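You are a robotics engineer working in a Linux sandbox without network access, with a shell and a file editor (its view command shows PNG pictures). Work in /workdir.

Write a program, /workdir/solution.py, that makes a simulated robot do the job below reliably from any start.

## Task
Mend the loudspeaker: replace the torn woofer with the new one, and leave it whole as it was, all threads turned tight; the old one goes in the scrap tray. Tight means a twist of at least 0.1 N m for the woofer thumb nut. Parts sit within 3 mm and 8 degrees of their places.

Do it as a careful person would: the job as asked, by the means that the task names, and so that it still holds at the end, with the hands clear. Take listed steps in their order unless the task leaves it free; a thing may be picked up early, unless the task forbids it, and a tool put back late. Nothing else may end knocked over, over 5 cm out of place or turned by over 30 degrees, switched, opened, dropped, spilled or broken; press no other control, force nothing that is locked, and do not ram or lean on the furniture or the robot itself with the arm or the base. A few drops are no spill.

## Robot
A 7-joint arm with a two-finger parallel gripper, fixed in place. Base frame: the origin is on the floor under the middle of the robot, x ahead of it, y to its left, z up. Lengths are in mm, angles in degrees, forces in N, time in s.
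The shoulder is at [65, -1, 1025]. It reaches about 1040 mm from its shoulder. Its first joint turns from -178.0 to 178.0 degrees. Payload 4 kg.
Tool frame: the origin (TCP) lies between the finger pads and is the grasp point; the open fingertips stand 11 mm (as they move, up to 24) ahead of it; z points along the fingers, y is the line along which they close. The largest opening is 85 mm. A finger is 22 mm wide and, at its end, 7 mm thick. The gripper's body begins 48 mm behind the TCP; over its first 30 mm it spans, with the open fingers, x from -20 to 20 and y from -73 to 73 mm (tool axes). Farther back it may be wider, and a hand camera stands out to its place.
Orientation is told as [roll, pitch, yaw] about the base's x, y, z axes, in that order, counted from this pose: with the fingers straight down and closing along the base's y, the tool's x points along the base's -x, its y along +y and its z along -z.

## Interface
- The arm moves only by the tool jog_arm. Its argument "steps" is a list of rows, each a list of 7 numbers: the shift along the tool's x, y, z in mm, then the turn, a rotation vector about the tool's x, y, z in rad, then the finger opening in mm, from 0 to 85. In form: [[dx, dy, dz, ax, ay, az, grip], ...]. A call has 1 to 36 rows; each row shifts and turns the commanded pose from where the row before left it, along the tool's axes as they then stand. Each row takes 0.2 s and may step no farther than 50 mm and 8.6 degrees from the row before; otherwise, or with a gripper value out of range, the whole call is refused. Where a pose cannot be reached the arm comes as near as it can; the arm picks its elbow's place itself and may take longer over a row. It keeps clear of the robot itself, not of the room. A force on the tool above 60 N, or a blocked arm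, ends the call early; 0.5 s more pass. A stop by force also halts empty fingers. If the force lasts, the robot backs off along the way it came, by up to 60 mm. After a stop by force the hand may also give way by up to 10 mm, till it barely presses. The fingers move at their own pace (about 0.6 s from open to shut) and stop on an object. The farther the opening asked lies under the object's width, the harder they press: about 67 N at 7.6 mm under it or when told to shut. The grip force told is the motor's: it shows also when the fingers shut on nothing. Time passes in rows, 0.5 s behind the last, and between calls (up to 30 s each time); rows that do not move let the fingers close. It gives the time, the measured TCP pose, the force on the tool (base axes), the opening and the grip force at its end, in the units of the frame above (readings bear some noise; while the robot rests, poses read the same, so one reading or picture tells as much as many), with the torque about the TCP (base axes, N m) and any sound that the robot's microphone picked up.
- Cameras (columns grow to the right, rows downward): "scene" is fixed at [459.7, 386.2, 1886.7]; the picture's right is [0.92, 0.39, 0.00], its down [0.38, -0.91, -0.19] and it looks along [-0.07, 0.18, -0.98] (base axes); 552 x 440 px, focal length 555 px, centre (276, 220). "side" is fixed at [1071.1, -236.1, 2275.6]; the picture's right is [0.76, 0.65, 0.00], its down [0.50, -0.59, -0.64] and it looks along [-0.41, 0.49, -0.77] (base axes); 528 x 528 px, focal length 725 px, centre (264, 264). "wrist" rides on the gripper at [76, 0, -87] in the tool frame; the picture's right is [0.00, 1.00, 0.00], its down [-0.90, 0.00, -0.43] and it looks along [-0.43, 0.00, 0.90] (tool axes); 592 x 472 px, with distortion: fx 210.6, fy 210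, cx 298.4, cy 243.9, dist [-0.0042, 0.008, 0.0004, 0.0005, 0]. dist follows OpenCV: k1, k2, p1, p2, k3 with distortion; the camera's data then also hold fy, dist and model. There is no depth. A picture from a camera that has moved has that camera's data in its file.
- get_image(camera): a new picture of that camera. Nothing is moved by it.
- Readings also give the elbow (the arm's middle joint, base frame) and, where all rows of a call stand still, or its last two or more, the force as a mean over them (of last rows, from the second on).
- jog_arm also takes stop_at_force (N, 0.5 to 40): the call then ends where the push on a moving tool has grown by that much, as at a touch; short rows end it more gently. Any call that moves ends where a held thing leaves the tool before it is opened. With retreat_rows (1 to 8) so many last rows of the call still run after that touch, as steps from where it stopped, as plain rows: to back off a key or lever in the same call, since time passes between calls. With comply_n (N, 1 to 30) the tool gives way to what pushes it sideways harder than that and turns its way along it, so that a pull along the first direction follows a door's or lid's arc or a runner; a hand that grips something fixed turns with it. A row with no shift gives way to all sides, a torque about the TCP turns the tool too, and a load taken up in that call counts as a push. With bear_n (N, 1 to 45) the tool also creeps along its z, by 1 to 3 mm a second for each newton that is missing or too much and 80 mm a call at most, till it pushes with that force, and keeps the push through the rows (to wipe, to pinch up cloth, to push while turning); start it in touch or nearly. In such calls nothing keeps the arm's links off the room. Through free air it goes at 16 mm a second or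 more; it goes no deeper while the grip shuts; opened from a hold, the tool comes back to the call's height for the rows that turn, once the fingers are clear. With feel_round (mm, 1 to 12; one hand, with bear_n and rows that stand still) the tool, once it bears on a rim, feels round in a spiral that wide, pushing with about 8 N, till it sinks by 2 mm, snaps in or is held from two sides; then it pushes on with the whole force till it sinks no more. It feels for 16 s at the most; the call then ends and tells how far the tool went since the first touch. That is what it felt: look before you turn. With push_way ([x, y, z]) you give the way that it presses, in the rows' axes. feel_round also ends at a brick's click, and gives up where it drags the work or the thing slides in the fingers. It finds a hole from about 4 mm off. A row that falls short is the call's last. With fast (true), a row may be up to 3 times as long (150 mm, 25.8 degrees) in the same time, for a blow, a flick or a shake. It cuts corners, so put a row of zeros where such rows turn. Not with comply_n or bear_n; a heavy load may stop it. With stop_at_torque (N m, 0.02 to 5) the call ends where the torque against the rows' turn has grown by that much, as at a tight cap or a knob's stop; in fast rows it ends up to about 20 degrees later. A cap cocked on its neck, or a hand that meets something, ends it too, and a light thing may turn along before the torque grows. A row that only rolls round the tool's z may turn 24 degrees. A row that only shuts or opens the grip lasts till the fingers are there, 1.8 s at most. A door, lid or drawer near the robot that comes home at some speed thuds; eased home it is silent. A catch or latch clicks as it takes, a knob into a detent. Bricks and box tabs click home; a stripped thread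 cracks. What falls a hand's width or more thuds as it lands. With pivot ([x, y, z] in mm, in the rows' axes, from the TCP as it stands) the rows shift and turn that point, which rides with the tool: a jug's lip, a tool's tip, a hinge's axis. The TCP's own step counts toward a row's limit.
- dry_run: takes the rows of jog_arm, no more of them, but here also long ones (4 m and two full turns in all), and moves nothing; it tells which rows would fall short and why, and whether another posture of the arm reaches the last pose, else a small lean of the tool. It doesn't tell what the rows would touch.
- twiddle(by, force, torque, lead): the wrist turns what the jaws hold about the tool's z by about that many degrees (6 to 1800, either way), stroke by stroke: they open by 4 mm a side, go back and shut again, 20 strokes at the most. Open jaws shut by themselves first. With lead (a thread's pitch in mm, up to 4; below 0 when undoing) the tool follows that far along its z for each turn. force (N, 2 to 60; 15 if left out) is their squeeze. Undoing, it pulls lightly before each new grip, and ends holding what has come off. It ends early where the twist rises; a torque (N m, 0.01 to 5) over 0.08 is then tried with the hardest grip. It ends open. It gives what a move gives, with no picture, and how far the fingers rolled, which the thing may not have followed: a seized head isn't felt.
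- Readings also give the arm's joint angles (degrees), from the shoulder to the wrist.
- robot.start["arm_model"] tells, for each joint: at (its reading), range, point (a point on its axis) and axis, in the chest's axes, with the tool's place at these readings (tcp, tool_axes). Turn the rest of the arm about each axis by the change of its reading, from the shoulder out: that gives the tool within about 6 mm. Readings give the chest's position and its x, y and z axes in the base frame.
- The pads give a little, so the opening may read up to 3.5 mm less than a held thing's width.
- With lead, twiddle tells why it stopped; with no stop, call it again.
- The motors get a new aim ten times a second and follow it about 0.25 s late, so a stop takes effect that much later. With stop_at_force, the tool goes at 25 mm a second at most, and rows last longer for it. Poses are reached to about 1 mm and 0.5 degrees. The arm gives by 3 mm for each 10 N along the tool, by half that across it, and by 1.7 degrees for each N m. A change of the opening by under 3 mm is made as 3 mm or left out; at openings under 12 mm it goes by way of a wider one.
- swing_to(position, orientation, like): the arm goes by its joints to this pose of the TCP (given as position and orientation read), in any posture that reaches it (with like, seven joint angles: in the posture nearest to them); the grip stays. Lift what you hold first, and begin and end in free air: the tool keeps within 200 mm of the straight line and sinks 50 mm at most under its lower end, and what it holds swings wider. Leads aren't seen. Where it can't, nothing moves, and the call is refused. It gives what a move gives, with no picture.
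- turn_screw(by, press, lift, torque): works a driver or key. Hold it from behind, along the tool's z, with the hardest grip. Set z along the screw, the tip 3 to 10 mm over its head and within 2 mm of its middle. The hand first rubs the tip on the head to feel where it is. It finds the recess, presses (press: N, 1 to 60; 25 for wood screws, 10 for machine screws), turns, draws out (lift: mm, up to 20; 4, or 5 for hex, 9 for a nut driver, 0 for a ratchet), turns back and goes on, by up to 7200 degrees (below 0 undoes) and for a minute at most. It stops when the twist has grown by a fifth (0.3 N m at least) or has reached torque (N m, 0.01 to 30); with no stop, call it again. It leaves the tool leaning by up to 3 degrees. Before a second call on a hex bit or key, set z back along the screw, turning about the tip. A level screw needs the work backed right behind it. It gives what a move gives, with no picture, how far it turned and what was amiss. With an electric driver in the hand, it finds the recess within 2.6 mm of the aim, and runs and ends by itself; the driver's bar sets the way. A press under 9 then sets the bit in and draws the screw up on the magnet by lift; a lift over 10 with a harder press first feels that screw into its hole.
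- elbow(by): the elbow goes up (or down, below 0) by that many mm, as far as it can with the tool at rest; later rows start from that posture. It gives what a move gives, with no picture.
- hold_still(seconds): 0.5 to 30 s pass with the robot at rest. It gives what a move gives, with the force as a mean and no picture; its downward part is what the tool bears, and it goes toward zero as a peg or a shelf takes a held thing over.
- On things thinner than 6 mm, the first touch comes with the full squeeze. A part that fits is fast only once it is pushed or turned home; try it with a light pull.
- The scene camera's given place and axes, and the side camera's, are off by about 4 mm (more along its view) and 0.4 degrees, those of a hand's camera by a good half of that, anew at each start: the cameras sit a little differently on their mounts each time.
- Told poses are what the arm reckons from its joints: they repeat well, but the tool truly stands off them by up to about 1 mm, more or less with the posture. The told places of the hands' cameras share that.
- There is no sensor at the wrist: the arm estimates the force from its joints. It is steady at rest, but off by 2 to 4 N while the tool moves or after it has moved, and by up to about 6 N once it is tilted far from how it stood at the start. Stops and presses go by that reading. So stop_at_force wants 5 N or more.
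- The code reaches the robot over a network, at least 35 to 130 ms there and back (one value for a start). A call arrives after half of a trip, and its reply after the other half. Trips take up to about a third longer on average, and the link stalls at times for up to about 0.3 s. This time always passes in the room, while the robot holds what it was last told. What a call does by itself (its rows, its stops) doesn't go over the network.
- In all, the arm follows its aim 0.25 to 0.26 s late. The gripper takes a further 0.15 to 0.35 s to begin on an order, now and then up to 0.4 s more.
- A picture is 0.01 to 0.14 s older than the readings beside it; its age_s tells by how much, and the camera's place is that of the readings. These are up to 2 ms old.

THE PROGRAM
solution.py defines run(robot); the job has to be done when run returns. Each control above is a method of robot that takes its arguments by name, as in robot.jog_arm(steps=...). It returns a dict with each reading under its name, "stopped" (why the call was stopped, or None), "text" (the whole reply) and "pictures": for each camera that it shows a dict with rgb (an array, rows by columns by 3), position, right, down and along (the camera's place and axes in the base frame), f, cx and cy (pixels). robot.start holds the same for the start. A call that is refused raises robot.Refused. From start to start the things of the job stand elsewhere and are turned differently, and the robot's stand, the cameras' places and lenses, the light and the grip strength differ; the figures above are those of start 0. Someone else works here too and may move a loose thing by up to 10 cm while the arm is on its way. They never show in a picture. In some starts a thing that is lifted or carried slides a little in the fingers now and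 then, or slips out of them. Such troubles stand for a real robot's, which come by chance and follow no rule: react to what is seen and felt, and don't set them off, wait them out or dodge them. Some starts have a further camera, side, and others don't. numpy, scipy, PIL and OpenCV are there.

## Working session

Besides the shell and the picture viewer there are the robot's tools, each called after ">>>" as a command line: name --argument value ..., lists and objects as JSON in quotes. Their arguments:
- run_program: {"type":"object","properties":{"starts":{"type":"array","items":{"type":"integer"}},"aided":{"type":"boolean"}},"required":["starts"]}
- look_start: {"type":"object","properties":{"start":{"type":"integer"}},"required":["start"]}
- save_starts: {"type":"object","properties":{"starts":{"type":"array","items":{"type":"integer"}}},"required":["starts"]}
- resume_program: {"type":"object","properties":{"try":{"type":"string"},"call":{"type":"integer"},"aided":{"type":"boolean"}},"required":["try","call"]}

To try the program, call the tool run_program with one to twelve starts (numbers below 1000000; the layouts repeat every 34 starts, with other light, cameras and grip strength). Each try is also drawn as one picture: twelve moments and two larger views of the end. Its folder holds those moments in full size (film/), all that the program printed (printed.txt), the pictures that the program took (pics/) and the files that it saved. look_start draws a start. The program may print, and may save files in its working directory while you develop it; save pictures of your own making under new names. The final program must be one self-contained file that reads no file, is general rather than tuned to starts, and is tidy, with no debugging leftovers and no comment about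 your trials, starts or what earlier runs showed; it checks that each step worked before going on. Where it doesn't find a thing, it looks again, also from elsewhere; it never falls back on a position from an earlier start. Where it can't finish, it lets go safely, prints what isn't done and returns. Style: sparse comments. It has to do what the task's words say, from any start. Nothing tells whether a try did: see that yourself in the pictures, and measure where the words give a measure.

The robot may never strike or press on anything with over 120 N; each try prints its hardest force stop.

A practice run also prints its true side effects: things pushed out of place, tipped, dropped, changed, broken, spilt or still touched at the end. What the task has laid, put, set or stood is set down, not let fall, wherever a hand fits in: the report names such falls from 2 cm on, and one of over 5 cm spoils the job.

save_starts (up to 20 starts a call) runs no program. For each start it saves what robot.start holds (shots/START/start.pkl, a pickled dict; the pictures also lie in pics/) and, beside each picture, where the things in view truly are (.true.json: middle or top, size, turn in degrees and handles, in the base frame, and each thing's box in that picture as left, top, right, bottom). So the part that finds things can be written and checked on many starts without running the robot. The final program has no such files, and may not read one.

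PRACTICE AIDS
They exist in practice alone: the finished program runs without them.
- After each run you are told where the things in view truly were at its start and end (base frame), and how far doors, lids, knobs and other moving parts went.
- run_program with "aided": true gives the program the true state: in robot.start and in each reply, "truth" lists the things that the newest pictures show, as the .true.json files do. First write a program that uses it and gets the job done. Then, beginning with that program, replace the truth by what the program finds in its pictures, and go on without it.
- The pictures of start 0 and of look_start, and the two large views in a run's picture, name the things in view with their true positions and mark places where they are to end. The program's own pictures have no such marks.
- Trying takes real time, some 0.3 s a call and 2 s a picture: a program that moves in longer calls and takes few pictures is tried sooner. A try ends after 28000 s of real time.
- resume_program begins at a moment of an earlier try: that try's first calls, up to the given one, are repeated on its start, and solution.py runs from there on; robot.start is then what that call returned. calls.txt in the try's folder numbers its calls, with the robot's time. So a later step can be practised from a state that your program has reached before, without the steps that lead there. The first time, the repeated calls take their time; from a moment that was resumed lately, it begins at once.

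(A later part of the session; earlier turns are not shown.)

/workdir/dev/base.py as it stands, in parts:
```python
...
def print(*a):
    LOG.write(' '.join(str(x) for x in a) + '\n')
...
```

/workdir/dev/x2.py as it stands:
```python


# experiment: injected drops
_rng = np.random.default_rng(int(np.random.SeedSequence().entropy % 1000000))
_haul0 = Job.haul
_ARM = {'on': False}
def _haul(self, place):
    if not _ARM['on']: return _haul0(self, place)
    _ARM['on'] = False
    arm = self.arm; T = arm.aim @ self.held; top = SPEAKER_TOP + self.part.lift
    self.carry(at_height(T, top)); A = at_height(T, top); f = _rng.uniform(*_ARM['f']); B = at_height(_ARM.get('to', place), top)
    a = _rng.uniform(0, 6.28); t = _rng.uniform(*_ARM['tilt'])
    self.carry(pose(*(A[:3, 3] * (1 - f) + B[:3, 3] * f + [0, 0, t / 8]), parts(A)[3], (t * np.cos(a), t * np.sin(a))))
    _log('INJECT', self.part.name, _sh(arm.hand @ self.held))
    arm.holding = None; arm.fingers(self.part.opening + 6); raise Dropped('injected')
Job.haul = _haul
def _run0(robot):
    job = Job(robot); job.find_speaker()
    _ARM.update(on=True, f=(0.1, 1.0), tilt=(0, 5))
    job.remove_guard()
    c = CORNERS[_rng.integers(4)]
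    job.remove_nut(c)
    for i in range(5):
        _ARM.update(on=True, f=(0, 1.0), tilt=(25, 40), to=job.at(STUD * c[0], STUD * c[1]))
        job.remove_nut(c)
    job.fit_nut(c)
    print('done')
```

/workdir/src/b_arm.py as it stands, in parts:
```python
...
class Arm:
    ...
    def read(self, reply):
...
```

```bash
cd /workdir
cat > dev/dg.py <<'E'
import sys,re
L=open(sys.argv[1]+'/log.txt').read().split('\n'); frm=sys.argv[2] if len(sys.argv)>2 else '> '; n=int(sys.argv[3]) if len(sys.argv)>3 else 40
i=next(k for k,l in enumerate(L) if frm in l); out=[]; last=set(); call=''; fitl=''
for k,l in enumerate(L):
    m=re.match(r'\s+#(\d+) ',l)
    if m: call=m.group(1)
    t=l.strip()
    if t.startswith('truth'):
        cur=t.split()[1:]; P=lambda s:(s[:3],[int(x) for x in re.findall(r'-?\d+',s)])
        new=[c for c in cur if not any(P(c)[0]==P(o)[0] and max(abs(a-b) for a,b in zip(P(c)[1],P(o)[1]))<3 for o in last)]
        last={o for o in last if P(o)[0]=='nut' and o in cur or not any(P(c)[0]==P(o)[0] for c in new) or P(o)[0]=='nut' and len(last)<9}|set(new)
        if new and k>i: out.append(f'{call} TRUE '+' '.join(new))
        continue
    if k<i: continue
    if t.startswith('fit'): fitl=t.split()[-1]
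    if t.startswith(('INJECT','>')): out.append(t)
    elif t.startswith('!'):
        if not out[-1].startswith(call+' !'): out.append(call+' '+t)
    elif t.startswith('= spot') and not (t.startswith('= spot ') and L[k+1].strip().startswith('= spot_f')): out.append(call+' '+t.split()[1]+' '+t.split('->')[1].strip())
    elif t.startswith('= locate'): out.append(call+' loc '+t.split('seen')[1]+' '+fitl)
    elif t.startswith(('= check_grip','= stand_up','= put_back','= tighten')): out.append(call+' '+t[2:].replace(' -> None','')[:70])
    elif m and ('dry' in t and 'short' in t): out.append(t[:150])
    elif m and ('out of reach' in t or 'stopped' in t and 'as much as was asked' not in t and 'twi' not in t or 'stop_at_force=12' in t and 'stopped' in t or 'REFUSED' in t or 'stop_at_force=40' in t and 'stopped' in t):
        out.append(re.sub(r'Tz \S+ |stopped in |; the commanded.*|the force on the tool ','',t)[:230])
print('\n'.join(out[:n]))
E
for s in 3 11 21 13; do echo == $s; python3 dev/dg.py runs/015_start$s INJECT 24; done
```

```text
== 3
INJECT guard (-120.3 -0.0 27.8 y-0.1 t-0.3,0.3)
40 TRUE spe(-130,-12,-4)/46
46 spot_fallen [(-117.2 -4.8 -16.1 y-4.5 t19.9,-42.1) 0.83]
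50 loc  (-118.2 -5.1 -17.2 y-4.5 t19.9,-42.1) q0.79
66 TRUE spe(-389,-54,-85)/3
66 loc  (-390.8 -54.1 -104.5 y-0.5 t0.0,-0.0) q0.53
> remove_nut [-1 -1] #81
89 loc  (-52.2 -51.9 3.0 y0.0 t-0.0,-0.0) q0.89
121 TRUE nut(-78,-42,10)/0
121 loc  (-79.2 -41.1 -0.0 y74.3 t-0.0,0.0) q1.00
> remove_nut [-1 -1] #121
131 loc  (-79.1 -40.9 -0.0 y71.3 t-0.0,0.0) q1.00
INJECT nut (-59.6 -49.2 25.0 y67.6 t-18.4,32.9)
144 TRUE nut(-88,-34,9)/90
154 spot_nut [(-83.5 -42.3 12.2 y-0.1 t-87.7,-53.4) 0.94]
169 stand_up 
174 TRUE nut(128,-54,9)/90
184 spot_nut [(119.2 -47.9 8.6 y-0.1 t44.0,75.1) 0.89]
#195 jog 20  t361 (-67.9 -58.9 77.9 y-25.2 t49.2,-13.5) F [-2.7, -3.2, 4.0] gap 17.8 35.2 j7 25.0 ez1406 ['out of reach, approached as far as the arm can: row 19 (row 19: joint 4 at its end (1 is at the shoulder); short by 5.0 mm 
195 !  stand_up Trouble the arm was stopped on its way
#196 jog 3  t362 (-66.2 -58.3 70.0 y-25.1 t49.4,-13.4) F [-4.6, -4.2, 0.8] gap 17.8 35.1 j7 59.8 ez1290 ['out of reach, approached as far as the arm can: row 2 (row 2: joint 4 at its end (1 is at the shoulder); short by 6.0 mm and
#197 jog 36 stop_at_force=10 t363 (-65.9 -55.5 61.0 y-24.8 t49.0,-13.3) F [-2.7, -3.4, 3.1] gap 17.8 34.6 j7 61.5 ez1271 ['out of reach, approached as far as the arm can: row 3 (row 3: joint 4 at its end (1 is at the shoulder); sh
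#199 jog 1  t365 (-66.4 -59.3 65.3 y-25.0 t48.6,-13.1) F [-2.9, -3.5, 2.9] gap 25.9 0.1 j7 61.1 ez1284 ['out of reach, approached as far as the arm can: row 1 (row 1: joint 4 at its end (1 is at the shoulder); short by 29.0 mm and
199 put_back 
== 11
INJECT guard (-193.4 -0.6 28.1 y0.5 t1.0,-0.9)
39 TRUE spe(-194,-3,-54)/20
45 spot_fallen [(-199.5 -2.7 -72.6 y2.1 t-0.7,19.8) 0.80]
49 loc  (-199.3 -2.4 -72.7 y2.2 t-0.7,19.8) q0.87
#52 jog 6 stop_at_force=12 t93 (-179.8 -0.9 -19.4 y2.1 t-0.4,19.7) F [-0.2, 0.5, 4.4] gap 26.3 0.1 j7 13.0 ez1288 ["row 6: changed by as much as was asked
53 !  take Trouble the guard could not be gripped
64 spot_fallen [(-199.2 -2.0 -72.4 y0.7 t-0.2,19.9) 0.80]
68 loc  (-199.0 -2.2 -72.4 y0.7 t-0.2,19.9) q0.89
#73 jog 5 stop_at_force=12 t138 (-179.4 -0.0 -19.8 y0.4 t0.7,19.5) F [-0.6, 1.2, 3.2] gap 26.3 0.1 j7 11.1 ez1291 ["row 5: changed by as much as was asked
74 !  take Trouble the guard could not be gripped
85 spot_fallen [(-199.4 -1.9 -72.8 y-178.1 t-0.7,19.7) 0.80]
89 loc  (-199.0 -1.8 -72.9 y1.9 t-0.7,19.7) q0.87
#92 jog 6 stop_at_force=12 t179 (-179.1 -0.0 -19.7 y1.6 t-0.2,19.2) F [-0.3, 0.8, 2.9] gap 26.3 0.1 j7 11.3 ez1287 ["row 6: changed by as much as was asked
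93 !  take Trouble the guard could not be gripped
104 spot_fallen [(-199.2 -1.8 -72.9 y2.3 t-0.7,19.7) 0.80]
108 loc  (-199.4 -1.9 -72.8 y2.3 t-0.7,19.7) q0.85
#111 jog 5 stop_at_force=12 t219 (-179.3 0.1 -19.3 y2.2 t-0.0,19.2) F [-0.4, 0.7, 3.9] gap 26.3 0.0 j7 11.5 ez1288 ["row 5: changed by as much as was asked
112 !  take Trouble the guard could not be gripped
123 spot_fallen [(-199.2 -1.8 -72.6 y2.7 t-0.9,19.9) 0.80]
127 loc  (-199.2 -1.8 -72.5 y2.7 t-0.9,19.9) q0.88
#130 jog 6 stop_at_force=12 t261 (-178.3 1.3 -20.3 y2.9 t-0.4,19.6) F [-0.8, 1.0, 2.5] gap 26.3 0.2 j7 11.8 ez1283 ["row 6: changed by as much as was asked
131 !  take Trouble the guard could not be gripped
142 spot_fallen [(-199.0 -1.3 -72.7 y3.8 t-1.3,19.8) 0.80]
146 loc  (-198.9 -1.4 -72.7 y3.7 t-1.3,19.8) q0.86
== 21
INJECT guard (-191.6 -0.1 27.8 y-0.3 t-2.3,1.2)
42 TRUE spe(-192,1,-50)/16
48 spot_fallen [(-196.9 -3.1 -68.3 y0.0 t-11.4,11.4) 0.76]
52 loc  (-196.8 -2.8 -68.4 y-0.1 t-11.4,11.4) q0.72
67 TRUE spe(-413,-55,-85)/3
67 loc  (-414.0 -55.8 -104.5 y0.4 t-0.0,-0.0) q0.51
> remove_nut [-1 1] #82
90 loc  (-51.6 51.8 3.0 y4.2 t-0.0,-0.0) q0.63
124 TRUE nut(-79,41,10)/0
124 loc  (-79.5 41.3 0.0 y-56.4 t-0.0,0.0) q0.86
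> remove_nut [-1 1] #124
129 TRUE nut(-52,-53,13)/0 nut(52,-52,13)/0 nut(52,51,13)/0
134 loc  (-79.4 42.1 0.0 y-81.5 t-0.0,0.0) q0.88
INJECT nut (-63.9 -20.3 23.8 y-70.3 t-22.9,-11.3)
147 TRUE nut(-112,23,-91)/90
157 spot_nut [(-109.7 15.9 -74.4 y44.9 t-90.5,-106.4) 0.26]
167 spot_nut [(-109.1 16.0 -94.5 y44.9 t-38.4,-44.1) 0.37]
177 spot_nut [(-122.7 20.0 -88.1 y44.9 t-16.4,22.3) 0.52]
#180 jog 3  t381 (-100.6 29.7 26.5 y-53.5 t-13.4,17.6) F [-1.0, -0.1, 5.4] gap 26.4 0.3 j7 -47.2 ez1182 ['stops so far: 1, the hardest at 60 N', 'row 3: passed its limit at 60 N (the readings are from after the stop)
180 !  stand_up Trouble the arm was stopped on its way
195 spot_nut [(-107.9 17.4 -79.7 y44.9 t-69.0,-110.0) 0.77]
210 stand_up 
215 TRUE nut(135,-57,9)/90
220 TRUE nut(-51,-52,13)/0 nut(53,52,13)/0
== 13
INJECT guard (-48.3 -0.1 28.4 y-0.2 t0.7,0.7)
39 TRUE spe(-50,0,14)/4
45 spot_fallen [(-48.8 0.2 -5.1 y-0.0 t0.1,-3.6) 0.79]
49 loc  (-49.0 0.1 -5.1 y-0.0 t0.1,-3.6) q0.84
64 TRUE spe(-391,-53,-85)/3
64 loc  (-391.3 -53.3 -104.5 y-0.6 t0.0,-0.0) q0.61
> remove_nut [-1 1] #79
87 loc  (-52.4 51.6 3.0 y-5.4 t-0.0,-0.0) q0.81
120 TRUE nut(-80,42,10)/0
120 loc  (-79.8 41.9 0.0 y-76.6 t-0.0,0.0) q1.00
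> remove_nut [-1 1] #120
130 loc  (-79.7 42.0 0.0 y-77.1 t-0.0,0.0) q0.97
#137 jog 5  t290 (-93.1 -48.3 49.8 y-70.5 t-28.7,5.8) F [-0.4, -2.0, -0.9] gap 17.3 41.5 j7 -58.4 ez1188 ['out of reach, approached as far as the arm can: row 5 (row 5: joint 6 at its end (1 is at the shoulder); short by 15.0 mm a
#138 jog 5  t291 (-93.2 -49.8 58.4 y-70.5 t-28.6,5.9) F [-1.3, -2.7, 0.1] gap 17.3 41.6 j7 -58.3 ez1193 ['out of reach, approached as far as the arm can: row 2 (row 2: joint 6 at its end (1 is at the shoulder); short by 8.0 mm and
#141 jog 1  t296 (-93.2 -45.4 51.5 y-70.5 t-28.3,5.4) F [-1.1, -1.1, 0.2] gap 25.9 0.0 j7 -57.9 ez1187 ['out of reach, approached as far as the arm can: row 1 (row 1: joint 6 at its end (1 is at the shoulder); short by 10.0 mm and
141 put_back 
#142 jog 1  t297 (-92.8 -46.4 62.6 y-70.6 t-27.6,5.4) F [-0.5, -1.4, 1.2] gap 25.9 0.1 j7 -56.6 ez1197 ['out of reach, approached as far as the arm can: row 1 (row 1: joint 6 at its end (1 is at the shoulder); short by 32.0 mm and
142 !  find Trouble the arm was stopped on its way
#143 jog 1  t298 (-92.5 -46.7 70.7 y-70.4 t-27.1,5.5) F [-1.4, -1.1, 0.2] gap 25.9 0.1 j7 -56.4 ez1200 ['out of reach, approached as far as the arm can: row 1 (row 1: joint 6 at its end (1 is at the shoulder); short by 24.0 mm and
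143 !  find Trouble the arm was stopped on its way
```

```bash
cd /workdir && cat src/b_arm.py && cat src/c_job.py
```

```text
# ---------------------------------------------------------------- the arm

class Trouble(Exception):
    """A step did not work."""


class Dropped(Trouble):
    """What the fingers held is gone."""


FLIP = np.array([[0, 1, 0, 0], [1, 0, 0, 0], [0, 0, -1, 0], [0, 0, 0, 1]], float)


class Arm:
    def __init__(self, robot):
        self.robot, self.grip = robot, 85.0
        self.holding, self.snapped = None, False
        self.mount = np.zeros(6)
        self.read(robot.start)
        self.aim = self.hand
        self.lens = between(self.hand, camera_pose(robot.start['pictures']['wrist']))
        model = robot.start['arm_model']
        shoulder, elbow, wrist = (np.array(model['point'][i]) for i in (1, 3, 5))
        self.shoulder = np.add(robot.start['chest position'], [*model['point'][0][:2], shoulder[2]])
        self.span = np.linalg.norm(elbow - shoulder) + np.linalg.norm(wrist - elbow)
        self.length = np.linalg.norm(wrist - model['tcp'])

    def read(self, reply):
        self.reply, self.gap, self.roll = reply, reply['finger_gap'], reply['joint angles'][6]
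        self.hand = pose(*reply['position'])
        self.hand[:3, :3] = Rotation.from_euler('xyz', reply['orientation'], degrees=True).as_matrix()
        self.hand = self.hand @ pose(yaw=90)
        self.snapped |= any('heard' in line and 'snap' in line for line in reply['text'].splitlines())
        if self.holding and ('left the tool' in reply['text'] or self.gap < self.holding - 3):
            self.holding, self.aim = None, self.hand
            raise Dropped('it slipped out of the fingers')
        return reply

    def order(self, name, **arguments):
        try:
            return self.read(getattr(self.robot, name)(**arguments))
        except self.robot.Refused as refusal:
            self.aim = self.hand
            raise Trouble(f'the robot refused: {refusal}') from refusal

    def call(self, name, **arguments):
        reply = self.order(name, **arguments)
        self.aim = self.hand
        return reply

    def look(self):
        self.call('hold_still', seconds=0.5)
        view = View(self.robot.get_image(camera='wrist')['pictures']['wrist'], self.hand, self.lens, self.gap)
        view.camera = view.mounted(self.mount)
        return view

    def bearing(self, T):
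        x, y = T[:2, 3] - self.shoulder[:2]
        return np.degrees(np.arctan2(y, x))

    def slack(self, T):
        """How much farther than to T the arm could stretch."""
        return self.span - np.linalg.norm(apply(T, [0, 0, self.length]) - self.shoulder)

    def within_reach(self, T):
        inward = self.shoulder[:2] - T[:2, 3]
        while self.slack(T) < 8:
            T = shifted(T, *(4 * inward / np.linalg.norm(inward)))
        return T

    def rows(self, start, goal, step, angle=8.4):
        """Rows along the straight line, turning the way that keeps the last joint off its stops."""
        (*p, yaw, tilt), (*q, end_yaw, end_tilt) = parts(start), parts(goal)
        swing = wrap(self.bearing(goal) - self.bearing(start))
        turn = wrap(self.roll + end_yaw - yaw - swing) - self.roll + swing
        n = int(max(apart(start, goal) / step, (abs(turn) + np.linalg.norm(end_tilt - tilt)) / angle)) + 1
        way = [pose(*(p + f * np.subtract(q, p)), yaw + f * turn, tilt + f * (end_tilt - tilt))
               for f in np.linspace(0, 1, n + 1)]
        steps = [FLIP @ between(A, B) @ FLIP for A, B in zip(way, way[1:])]
        return [[*D[:3, 3], *Rotation.from_matrix(D[:3, :3]).as_rotvec(), self.grip] for D in steps]

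    def reaches(self, goal):
        steps = np.array(self.rows(self.aim, goal, 100, 20), float).tolist()
        return self.slack(goal) > 8 and 'fall short' not in self.robot.dry_run(steps=steps)['text']

    def jog(self, rows, **options):
        """Runs the rows; true if they were cut short."""
        for i in range(0, len(rows), 36):
            reply = self.order('jog_arm', steps=np.array(rows[i:i + 36], float).tolist(), **options)
            if reply['stopped'] or 'out of reach' in reply['text']:
                self.aim = self.hand
                return True
        return False

    def move(self, goal, grip=None, step=45.0):
        if grip in (None, self.grip) and np.allclose(goal, self.aim, atol=1e-3):
            return
        self.grip = self.grip if grip is None else grip
        rows, self.aim = self.rows(self.aim, goal, step), goal
        if self.jog(rows) and apart(self.hand, goal) > 5:
            raise Trouble('the arm was stopped on its way')

    def rise(self, z):
        if self.aim[2, 3] < z - 1:
            self.move(self.within_reach(at_height(self.aim, z)))

    def trim(self, tolerance=0.4):
        """Works off what is left between the aim and the hand, coming to it from above each time."""
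        still = [[0, 0, 0, 0, 0, 0, self.grip]] * 2
        self.jog(still)
        for gain in (1.0, 0.7, 0.7, 0.5, 0.5):
            *miss, yaw, tilt = parts(between(self.hand, self.aim))
            if max(np.hypot(*miss[:2]), abs(miss[2]) / 3, abs(yaw), np.linalg.norm(tilt) / 2) < tolerance:
                break
            goal = self.hand @ pose(*gain * np.array([*miss, yaw]), gain * tilt)
            above = goal @ pose(z=2.9)
            self.jog(self.rows(self.hand, above, 45) + self.rows(above, goal, 1) + still)

    def touch(self, goal, force=7.0, step=1.5):
        """Goes toward goal until something pushes back; true if something did."""
        rows, self.aim = self.rows(self.aim, goal, step), goal
        return self.jog(rows, stop_at_force=force)

    def bear(self, force, rows=3, **options):
        return self.call('jog_arm', steps=[[0, 0, 0, 0, 0, 0, self.grip]] * rows, bear_n=force, **options)

    def fingers(self, opening):
        self.grip = opening
        self.jog([[0, 0, 0, 0, 0, 0, opening]])

    def stroke(self, degrees, grip, lift=0.0, before=0.0, after=0.0, **options):
        """Sets the fingers and turns the hand about its own axis, anticlockwise seen from above."""
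        n = int(abs(degrees) / 25.5) + 1
        rows = [[0, 0, -before, 0, 0, 0, self.grip]] * bool(before) + [[0, 0, 0, 0, 0, 0, grip]]
        rows += [[0, 0, -lift / n, 0, 0, -np.radians(degrees) / n, grip]] * n
        rows += [[0, 0, -after, 0, 0, 0, grip]] * bool(after)
        self.grip, self.aim = grip, self.aim @ pose(z=before + lift + after, yaw=degrees)
        return self.jog(rows, fast=True, **options)

    def swing(self, bearing, yaw):
        """Goes by the joints to a high pose in that direction, elbow up."""
        a = np.radians(bearing)
        place = self.shoulder + [430 * np.cos(a), 430 * np.sin(a), 95]
        self.call('swing_to', position=place.tolist(), orientation=[0, 0, float(wrap(yaw - 90))],
                  like=[float(bearing), 15, 0, 75, 0, 90, float(wrap(90 - bearing + yaw))])


# ---------------------------------------------------------------- the job

# period: the turn after which it looks the same; grip: the TCP's height in its frame;
# lift: its height over the speaker when carried; leaning: the most at which it can be taken as it lies
Part = namedtuple('Part', 'name model period grip width opening lift leaning', defaults=[0] * 5)
THE_GUARD = Part('guard', GUARD, 180, 45, 8, 26, 28, 65)
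OLD_WOOFER = Part('old woofer', FLANGE, 90, 19, 22, 38, 75, 25)
NEW_WOOFER = Part('new woofer', np.vstack([FLANGE, CONE]), 90, 19, 22, 38, 75, 25)
THE_NUT = Part('nut', NUT, 0, 32, 17.2, 26, 20, 22)
THE_TRAY = Part('tray', TRAY, 90)
THE_SPEAKER = Part('loudspeaker', SPEAKER, 360)

SPEAKER_TOP = 859.0
BOARD, TRAY_FLOOR, MAGNET, PLUG = -100.0, -96.0, 50.0, 3.0
FLANGE_TOP, SOCKET_TOP, THREAD_START, STUD_TOP = 3.0, 5.0, 9.0, 16.0
CLEAR = 95.0
PITCH, STROKE, TIGHT = 0.8, 300.0, 0.25
LEAD = PITCH * STROKE / 360


class Job:
    def __init__(self, robot):
        self.robot, self.arm = robot, Arm(robot)
        self.speaker = self.guard = self.new_woofer = None
        self.nuts = {c: pose(STUD * c[0], STUD * c[1], FLANGE_TOP) for c in CORNERS}
        # the part being moved: where it was last seen, where it can be put back, how it sits in the hand
        self.part = self.seen = self.home = self.held = None
        self.trouble = None

    def at(self, x=0.0, y=0.0, z=0.0, yaw=0.0):
        return self.speaker @ pose(x, y, z, yaw)

    def local(self, T):
        return between(self.speaker, T)[:3, 3]

    def nearest_stud(self, T):
        return self.at(*np.copysign(STUD, self.local(T)[:2]))

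    def on_stud(self, T):
        return self.part is THE_NUT and apart(at_height(T, SPEAKER_TOP), self.nearest_stud(T)) < 7

    def go(self, goal, grip=None):
        """Takes the hand up, across and down."""
        arm = self.arm
        if apart(arm.aim, goal) > 12 or slant(between(arm.aim, goal)) > 8:
            top = max(SPEAKER_TOP + CLEAR, goal[2, 3])
            arm.rise(top)
            arm.move(arm.within_reach(at_height(goal, top)), grip)
        arm.move(goal, grip)

    def view_from(self, x, y, z, yaw=0.0, back=25):
        arm = self.arm
        if arm.holding:
            z, back = max(z, CLEAR), 70
        self.go(arm.within_reach(self.at(x, y, z, yaw) @ pose(y=-back)), None if arm.holding else 85)
        view = arm.look()
        if arm.holding:
            view.hide(apply(view.hand @ self.held, self.part.model[:, :3]))
        return view

    # ------------------------------------------------------------ finding things

    def find_speaker(self):
        arm, whole = self.arm, np.vstack([GUARD, PANEL, TWEETER])
        views = [View(p) for name, p in self.robot.start['pictures'].items() if name != 'wrist']
        for bearing in wrap(arm.bearing(arm.hand) + np.array([-50, 50, -100, 100, 0, 0])):
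            places = grid([*arm.shoulder[:2], SPEAKER_TOP], 850, 6)
            found = []
            for view in views:
                uv = view.project(places)
                seen = places[((uv > 0) & (uv < view.clear.shape[::-1])).all(1)]
                found += [fit([view], whole, T, reach=4) for T in
                          search([view], whole, [pose(yaw=a) for a in range(0, 360, 6)], seen, 3.5, 4)]
            self.speaker, share = max(found, key=lambda f: f[1])
            with suppress(Trouble):
                if share > 0.5:
                    arm.swing(arm.bearing(self.speaker), parts(self.speaker)[3])
                    view = self.view_from(0, 0, 190)
                    turns = [pose(yaw=parts(self.speaker)[3] + a) for a in (-4, 0, 4, 180)]
                    T = search([view], whole, turns, grid(self.speaker[:3, 3], 110, 3), 3)[0]
                    T, share = fit([view], whole, T, FREE)
                    self.speaker = pose(*T[:2, 3], SPEAKER_TOP, parts(T)[3])
                    if share > 0.45 and self.calibrate(np.vstack([GUARD, TWEETER]), 95, 70):
                        return
            with suppress(Trouble):
                arm.rise(arm.shoulder[2] + 95)
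                arm.swing(bearing, bearing - 90)
            views = [arm.look(), View(self.robot.get_image(camera='scene')['pictures']['scene'])]
        raise Trouble('the loudspeaker was not found')

    def calibrate(self, model, height, turn):
        """Measures the speaker and the wrist camera's mount together, from three sides."""
        views = [self.view_from(0, 0, height, yaw) for yaw in (turn, -turn, 0)]
        mount = self.arm.mount.copy()
        speaker, share = fit(views, model, self.speaker, reach=10, mount=mount)
        if share > 0.55:
            self.speaker, self.arm.mount = speaker, mount
        return share > 0.55

    def track_speaker(self):
        for _ in range(2):
            speaker, share = fit([self.view_from(0, 0, 75)], SPEAKER, self.speaker, reach=6)
            if share > 0.45:
                self.speaker = speaker
                return
            self.speaker = self.find(THE_SPEAKER, self.speaker)

    def spot(self, part, views, near, radius):
        """The best match for a part that stands about level, at the height of near."""
        turns = [pose(yaw=a) for a in range(0, part.period, 4)]
        leeway = (50, 50, 5, 2, 2, 20) if part is THE_GUARD else LEVEL
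        starts = [near] + search(views, part.model, turns, grid(near[:3, 3], radius, 4), 3, 5)
        found = [fit(views, part.model, T, leeway, 8) for T in starts]
        return max(found, key=lambda f: f[1] + 0.03 * (apart(f[0], near) < 8))

    def spot_fallen(self, part, views, near, radius):
        tilts = [(t * np.cos(a), t * np.sin(a)) for t in range(0, 75, 12)
                 for a in np.linspace(0, 2 * np.pi, max(t // 3, 1), endpoint=False)]
        turns = [pose(yaw=parts(near)[3] + a, tilt=t) @ pose(z=-part.model[0, 2])
                 for a in range(-45, 45, 9) for t in tilts]
        places = grid([*near[:2, 3], SPEAKER_TOP], radius, 9, range(-72, 72, 12))
        found = [fit(views, part.model, T, FREE, 12) for T in search(views, part.model, turns, places, 6, 25)]
        return max(found + [self.spot(part, views, near, radius)], key=lambda f: f[1])

    def spot_nut(self, part, views, near, radius):
        for view in views:
            for T in self.nuts.values():
                view.hide(apply(self.speaker @ T, np.vstack(NUT_BODY) * [1.2, 1.2, 1.05]))
            view.hide(apply(self.new_woofer, ring(0, 0, 9, 49, 24)[:, :3]))
        places = grid([*self.local(near)[:2], 0], radius, 3, (10, 18, BOARD + 9))
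        over_cabinet = (np.abs(places[:, :2] - [40, 0]) < [140, 95]).all(1)
        return fit_loose_nut(views, apply(self.speaker, places[over_cabinet == (places[:, 2] > 0)]))

    def find(self, part, near, radius=130, fallen=False):
        """Looks for the part from two or three sides, and again from higher up if it does not show."""
        spot = self.spot_nut if part is THE_NUT else self.spot_fallen if fallen else self.spot
        height, sides = 110 if fallen else max(self.local(near)[2] + 110, 45), (0, 80, -80)[:2 + fallen]
        if part is THE_NUT:
            height, sides = 60, (110, -110, 0)
        for higher in (0, 50, 100):
            views = [self.view_from(*self.local(near)[:2], height + higher, yaw) for yaw in sides]
            T, share = spot(part, views, near, radius + higher)
            if share > 0.45:
                return T
        raise Trouble(f'the {part.name} was not found')

    def facing(self, T):
        """Of the poses in which the part looks the same, the one that suits the fingers best."""
        yaw = parts(between(self.speaker, T))[3]
        if self.part is not THE_NUT:
            return T @ pose(yaw=wrap(yaw, self.part.period) - yaw)
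        x, y, _ = self.local(T) - self.local(self.nearest_stud(T))
        return self.at(*self.local(T), 0 if self.on_stud(T) else wrap(np.degrees(np.arctan2(-x, y)), 180))

    def locate(self, grasp):
        """Brings the hand over the part, wherever it has got to."""
        arm, part = self.arm, self.part
        lost = fallen = self.trouble is not None
        for _ in range(8):
            if lost:
                try:
                    self.seen = self.find(part, self.seen, fallen=fallen)
                except Trouble:
                    self.seen = self.find(part, self.seen, fallen=True)
            if slant(self.seen) > part.leaning:
                with self.attempt():
                    self.stand_up()
                lost = fallen = True
                continue
            T = self.facing(self.seen)
            self.go(arm.within_reach(T @ grasp @ pose(z=34)), part.opening)
            now, share = fit([arm.look()], part.model, T)
            if share > 0.4:
                self.seen, lost = now, False
                if apart(T, now) < 4:
                    return
            elif lost:
                return
            else:
                lost = True
        raise Trouble(f'the {part.name} cannot be got at')

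    # ------------------------------------------------------------ handling things

    def close_on(self, goal):
        arm, part = self.arm, self.part
        arm.move(goal @ pose(z=20))
        arm.trim(0.6)
        if not arm.touch(goal, 12, 4) or apart(arm.hand, goal) < 4:
            arm.fingers(10 if part is THE_NUT else 0)
            if abs(arm.gap - part.width) < 3:
                arm.holding, self.held = arm.gap, between(arm.hand, self.seen)
                return
            arm.fingers(part.opening)
        arm.move(goal @ pose(z=34))
        raise Trouble(f'the {part.name} could not be gripped')

    def take(self, grasp):
        arm = self.arm
        if self.on_stud(self.seen):
            return self.undo()
        self.seen = self.facing(self.seen)
        self.close_on(self.seen @ grasp)
        self.held[0, 3] = 0
        start = arm.aim
        if arm.touch(shifted(start, z=20), 40, 2.5):
            arm.move(start)
            self.release()
            raise Trouble(f'the {self.part.name} is stuck')

    def stand_up(self):
        """Takes a part that lies on its side or head and sets it down upright, or else handier."""
        arm, part, T = self.arm, self.part, self.seen
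        middle, reach = (15, 19) if part is THE_NUT else (PLUG, 15)
        tilt, outward = slant(T), arm.bearing(self.home) - 90
        heading = np.degrees(np.arctan2(-T[0, 2], T[1, 2])) if tilt < 160 else outward - 100
        centre = pose(*apply(T, [0, 0, middle]), heading)
        self.seen = centre @ pose(tilt=(-tilt, 0)) @ pose(z=-middle)
        for lean, flip in ((32, 0), (22, 0), (12, 0), (0, 0), (0, 180)):
            goal = centre @ pose(tilt=(-lean, 0)) @ pose(z=reach + lean / 10, yaw=flip)
            if arm.reaches(goal @ pose(z=34)):
                break
        self.go(goal @ pose(z=34 if part is THE_NUT else 60), part.opening)
        self.close_on(goal)
        if tilt - lean < 65 and not flip or part is not THE_NUT:
            place = pose(*self.home[:3, 3], outward)
        else:
            place = pose(*self.at(130, -55, 9)[:3, 3], outward - 100) @ pose(tilt=(-90, 0)) @ pose(z=-middle)
        top = SPEAKER_TOP + part.lift + 30
        self.carry(at_height(arm.aim @ self.held, top), at_height(place, top))
        self.set_down(place)

    def check_grip(self):
        """Measures how the part sits in the fingers; gives how far it has shifted there."""
        view = self.arm.look()
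        leeway = (1, 4, 1e-3, 1e-3, 1e-3, 1e-3) if self.part is THE_NUT else (0.5, 4, 3, 3, 0.5, 2)
        shifts = [(0, 0), (0, -6), (0, 6)] + [(-38, 0), (38, 0)] * (self.part is THE_GUARD)
        starts = [view.hand @ self.held @ pose(*shift) for shift in shifts]
        T, share = max((fit([view], self.part.model, T, leeway, 8) for T in starts), key=lambda f: f[1])
        if share < 0.35:
            raise Trouble(f'the {self.part.name} sits askew in the fingers')
        before, self.held = self.held, between(view.hand, T)
        return apart(before, self.held)

    def holding_at(self, T):
        return T @ np.linalg.inv(self.held)

    def carry(self, *way, step=30.0):
        for T in way:
            self.arm.move(self.arm.within_reach(self.holding_at(T)), step=step)

    def haul(self, place):
        """Lifts the held part clear of the speaker and takes it over the place."""
        T, top = self.arm.aim @ self.held, SPEAKER_TOP + self.part.lift
        if self.part is THE_NUT:
            place = pose(*place[:3, 3], parts(T)[3])
            top += 14 * (apart(T, at_height(place, T[2, 3])) > 45)
        step = 10 if self.part is THE_NUT else 30
        self.carry(at_height(T, top + slant(T) * (slant(T) > 8)), at_height(place, top), step=step)
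        return place

    def height(self):
        """Of the held part over the speaker's top."""
        return self.local(self.arm.hand @ self.held)[2]

    def release(self):
        arm = self.arm
        self.seen, arm.holding = arm.hand @ self.held, None
        arm.fingers(self.part.opening)
        arm.move(arm.within_reach(arm.aim @ pose(z=34)))

    def set_down(self, place, doubt=9.0):
        """Lets go of the part where it touches down; not if it meets something well above the place."""
        arm = self.arm
        goal = arm.within_reach(self.holding_at(place))
        if arm.touch(shifted(goal, z=doubt), 12, 5) and self.height() > self.local(place)[2] + doubt + 2:
            return False
        arm.touch(shifted(goal, z=-doubt - 4))
        self.release()
        return True

    @contextmanager
    def attempt(self):
        """Notes what goes wrong within it, and leaves the hand empty."""
        self.trouble = None
        try:
            yield
        except Trouble as trouble:
            self.trouble = trouble
            if isinstance(trouble, Dropped):
                self.seen = self.arm.hand @ self.held
        if self.arm.holding:
            self.put_back()

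    def put_back(self):
        arm = self.arm
        with suppress(Trouble):
            self.set_down(self.haul(self.home))
        self.seen = arm.hand @ self.held
        with suppress(Trouble):
            if arm.holding:
                arm.touch(shifted(arm.aim, z=-200), 10, 5)
                self.release()

    def seat(self, place, rim, bottom):
        """Lowers the held part into or over its counterpart, which it meets at the height rim."""
        arm, place = self.arm, self.haul(place)
        for _ in range(3):
            if self.check_grip() > 1.5 and self.part is THE_NUT:
                break
            if self.part.lift > rim + 30:
                arm.touch(self.holding_at(shifted(place, z=rim + 12)), 15, 5)
                self.check_grip()
            self.carry(shifted(place, z=rim + 2), step=10)
            arm.trim()
            arm.touch(self.holding_at(shifted(place, z=bottom - 4)), step=1.0)
            if self.height() > bottom + 2.5:
                arm.bear(8, feel_round=4)
            if self.height() < bottom + 2.5:
                return
            arm.move(shifted(arm.aim, z=rim + 5 - self.height()), step=5)
        raise Trouble(f'the {self.part.name} does not go into place')

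    def bring(self, part, T, home, deliver, tolerance, grasp=None):
        """Takes the part from T, delivers it and looks whether it is there; starts over if it is not."""
        self.part, self.seen, self.home, self.trouble = part, T, home, None
        grasp = pose(z=part.grip) if grasp is None else grasp
        self.locate(grasp)
        for _ in range(7):
            with self.attempt():
                self.take(grasp)
                self.seen = place = deliver()
            cause = self.trouble
            self.locate(grasp)
            if cause is None and apart(self.seen, place) < tolerance:
                return self.seen
        raise Trouble(cause or f'the {part.name} does not stay in place')

    # ------------------------------------------------------------ threads

    def around_nut(self, z, roll, tolerance=0.6):
        """Puts the open fingers around the nut on its stud, with the last joint at roll."""
        arm = self.arm
        arm.fingers(25)
        arm.move(pose(*self.nearest_stud(arm.hand)[:2, 3], SPEAKER_TOP + z, parts(arm.hand)[3] + roll - arm.roll))
        arm.trim(tolerance)

    def undo(self):
        """Turns the nut in strokes, each ended by a light pull, until it comes along."""
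        arm, z, pull = self.arm, 36.5, 3.5
        self.around_nut(z + 20, -STROKE / 2, 2)
        self.around_nut(z, -STROKE / 2)
        for stroke in range(18):
            start, lift = self.local(arm.hand)[2], LEAD * (stroke < 8)
            arm.stroke(STROKE, 13 if stroke % 10 else 9, lift, after=pull)
            if abs(arm.gap - THE_NUT.width) > 3:
                break
            if self.local(arm.hand)[2] - start > lift + 0.55 * pull:
                arm.aim = at_height(arm.aim, arm.hand[2, 3])
                arm.holding, self.held = arm.gap, pose(z=THREAD_START - start - lift)
                return
            arm.stroke(-STROKE, 25, z - start, before=-pull)
            z += lift
        arm.fingers(25)
        raise Trouble('a nut does not come off')

    def tighten(self):
        """Runs the seated nut down with a light grip, then turns it until it twice takes the full twist."""
        arm, z = self.arm, THREAD_START + THE_NUT.grip
        arm.holding = None
        stopped = arm.stroke(-STROKE / 2 - arm.roll, 15, -1, stop_at_torque=0.4)
        self.around_nut(z, STROKE / 2)
        for _ in range(8):
            start = self.local(arm.hand)[2]
            if stopped or arm.stroke(-STROKE, 15, -LEAD, stop_at_torque=0.4):
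                break
            z = max(z - LEAD, 37)
            arm.stroke(STROKE, 25, z - start + LEAD)
        held = 0
        for _ in range(8):
            if not held:
                self.around_nut(38, 0)
            reply = arm.call('twiddle', by=90 if held else 720, lead=PITCH, torque=TIGHT)
            arm.grip = 26
            held = held + 1 if 'rose to the torque' in reply['text'] else 0
            if held == 2:
                return
        raise Trouble('a nut does not get tight')

    # ------------------------------------------------------------ the steps

    def remove_guard(self):
        self.new_woofer = self.find(NEW_WOOFER, self.at(-220, 0, BOARD + MAGNET), 170)
        x, y, _ = self.local(self.new_woofer)
        x = min(-390, x - 81 - np.sqrt(max(115 ** 2 - max(y - 30, 0) ** 2, 0)))

        def deliver():
            for place in (self.at(max(x - dx, -580), -55, BOARD - 4.5) for dx in (0, 60, 120)):
                self.haul(self.at(-195) if self.local(self.arm.hand)[0] > -195 else place)
                self.carry(at_height(place, SPEAKER_TOP - 25))
                if self.set_down(place):
                    return place
            raise Trouble('there is no room for the guard')

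        self.guard = self.bring(THE_GUARD, self.speaker, self.at(x, -55, BOARD - 4.5), deliver, 60)
        if not self.calibrate(SPEAKER, 75, 120):
            self.track_speaker()

    def move_nut(self, corner, deliver, tolerance):
        self.track_speaker()
        T = self.speaker @ self.nuts.pop(corner)
        T = self.bring(THE_NUT, T, self.at(79 * corner[0], 42 * corner[1]), deliver, tolerance)
        self.nuts[corner] = between(self.speaker, T)

    def remove_nut(self, corner):
        def deliver():
            if not self.set_down(self.haul(self.home), 5):
                raise Trouble('there is no room for a nut')
            return self.home

        self.move_nut(corner, deliver, 6)

    def scrap_woofer(self):
        arm = self.arm
        tray = self.find(THE_TRAY, self.at(290, 0, TRAY_FLOOR))
        toward_tray = wrap(arm.bearing(tray) - 90 - parts(self.speaker)[3])
        for lean in range(0, 29, 4):
            grasp = pose(z=PLUG, yaw=toward_tray) @ pose(tilt=(lean, 0)) @ pose(z=OLD_WOOFER.grip - PLUG)
            if arm.slack(self.at(*self.local(tray)[:2], OLD_WOOFER.lift) @ grasp) > 25:
                break

        def inside():
            return self.at(*self.local(tray)[:2], TRAY_FLOOR + MAGNET)

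        def deliver():
            nonlocal tray
            for _ in range(3):
                done = self.set_down(self.haul(inside()))
                if not done:
                    self.haul(arm.aim @ self.held)
                tray = self.find(THE_TRAY, tray)
                if done:
                    return inside()
            raise Trouble('there is no room in the tray')

        self.bring(OLD_WOOFER, self.speaker, inside(), deliver, 50, grasp)

    def fit_woofer(self):
        def deliver():
            self.seat(self.speaker, STUD_TOP, 0)
            self.release()
            return self.speaker

        self.track_speaker()
        self.new_woofer = self.find(NEW_WOOFER, self.new_woofer)
        self.new_woofer = self.bring(NEW_WOOFER, self.new_woofer, self.new_woofer, deliver, 3)

    def fit_nut(self, corner):
        def deliver():
            stud = self.at(STUD * corner[0], STUD * corner[1])
            self.seat(stud, STUD_TOP, THREAD_START)
            self.tighten()
            return shifted(stud, z=FLANGE_TOP)

        self.move_nut(corner, deliver, 3)

    def fit_guard(self):
        arm = self.arm

        def deliver():
            arm.snapped = False
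            self.seat(self.speaker, SOCKET_TOP, 0)
            for force in (20, 33, 45):
                if not arm.snapped:
                    arm.bear(force, 8)
            if not arm.snapped:
                arm.move(shifted(arm.aim, z=-3), step=0.5)
            arm.bear(2, 5)
            if not arm.snapped:
                raise Trouble('the guard does not snap in')
            self.release()
            return self.speaker

        self.track_speaker()
        self.guard = self.find(THE_GUARD, self.guard)
        self.bring(THE_GUARD, self.guard, self.guard, deliver, 3)

    def steps(self):
        order = [(-1, -1), (1, 1), (-1, 1), (1, -1)]
        return ([('finding the loudspeaker', self.find_speaker), ('taking the guard off', self.remove_guard)]
                + [(f'undoing nut {i}', partial(self.remove_nut, c)) for i, c in enumerate(order, 1)]
                + [('scrapping the old woofer', self.scrap_woofer), ('fitting the new woofer', self.fit_woofer)]
                + [(f'tightening nut {i}', partial(self.fit_nut, c)) for i, c in enumerate(order, 1)]
                + [('fitting the guard', self.fit_guard)])


def run(robot):
    job = Job(robot)
    steps = job.steps()
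    for i, (_, step) in enumerate(steps):
        try:
            step()
        except Trouble as trouble:
            print(f'Stopped, {trouble}. Not done:', ', '.join(name for name, _ in steps[i:]))
            break
    else:
        print('The loudspeaker is mended.')
    with suppress(Trouble):
        job.arm.rise(SPEAKER_TOP + 150)
```

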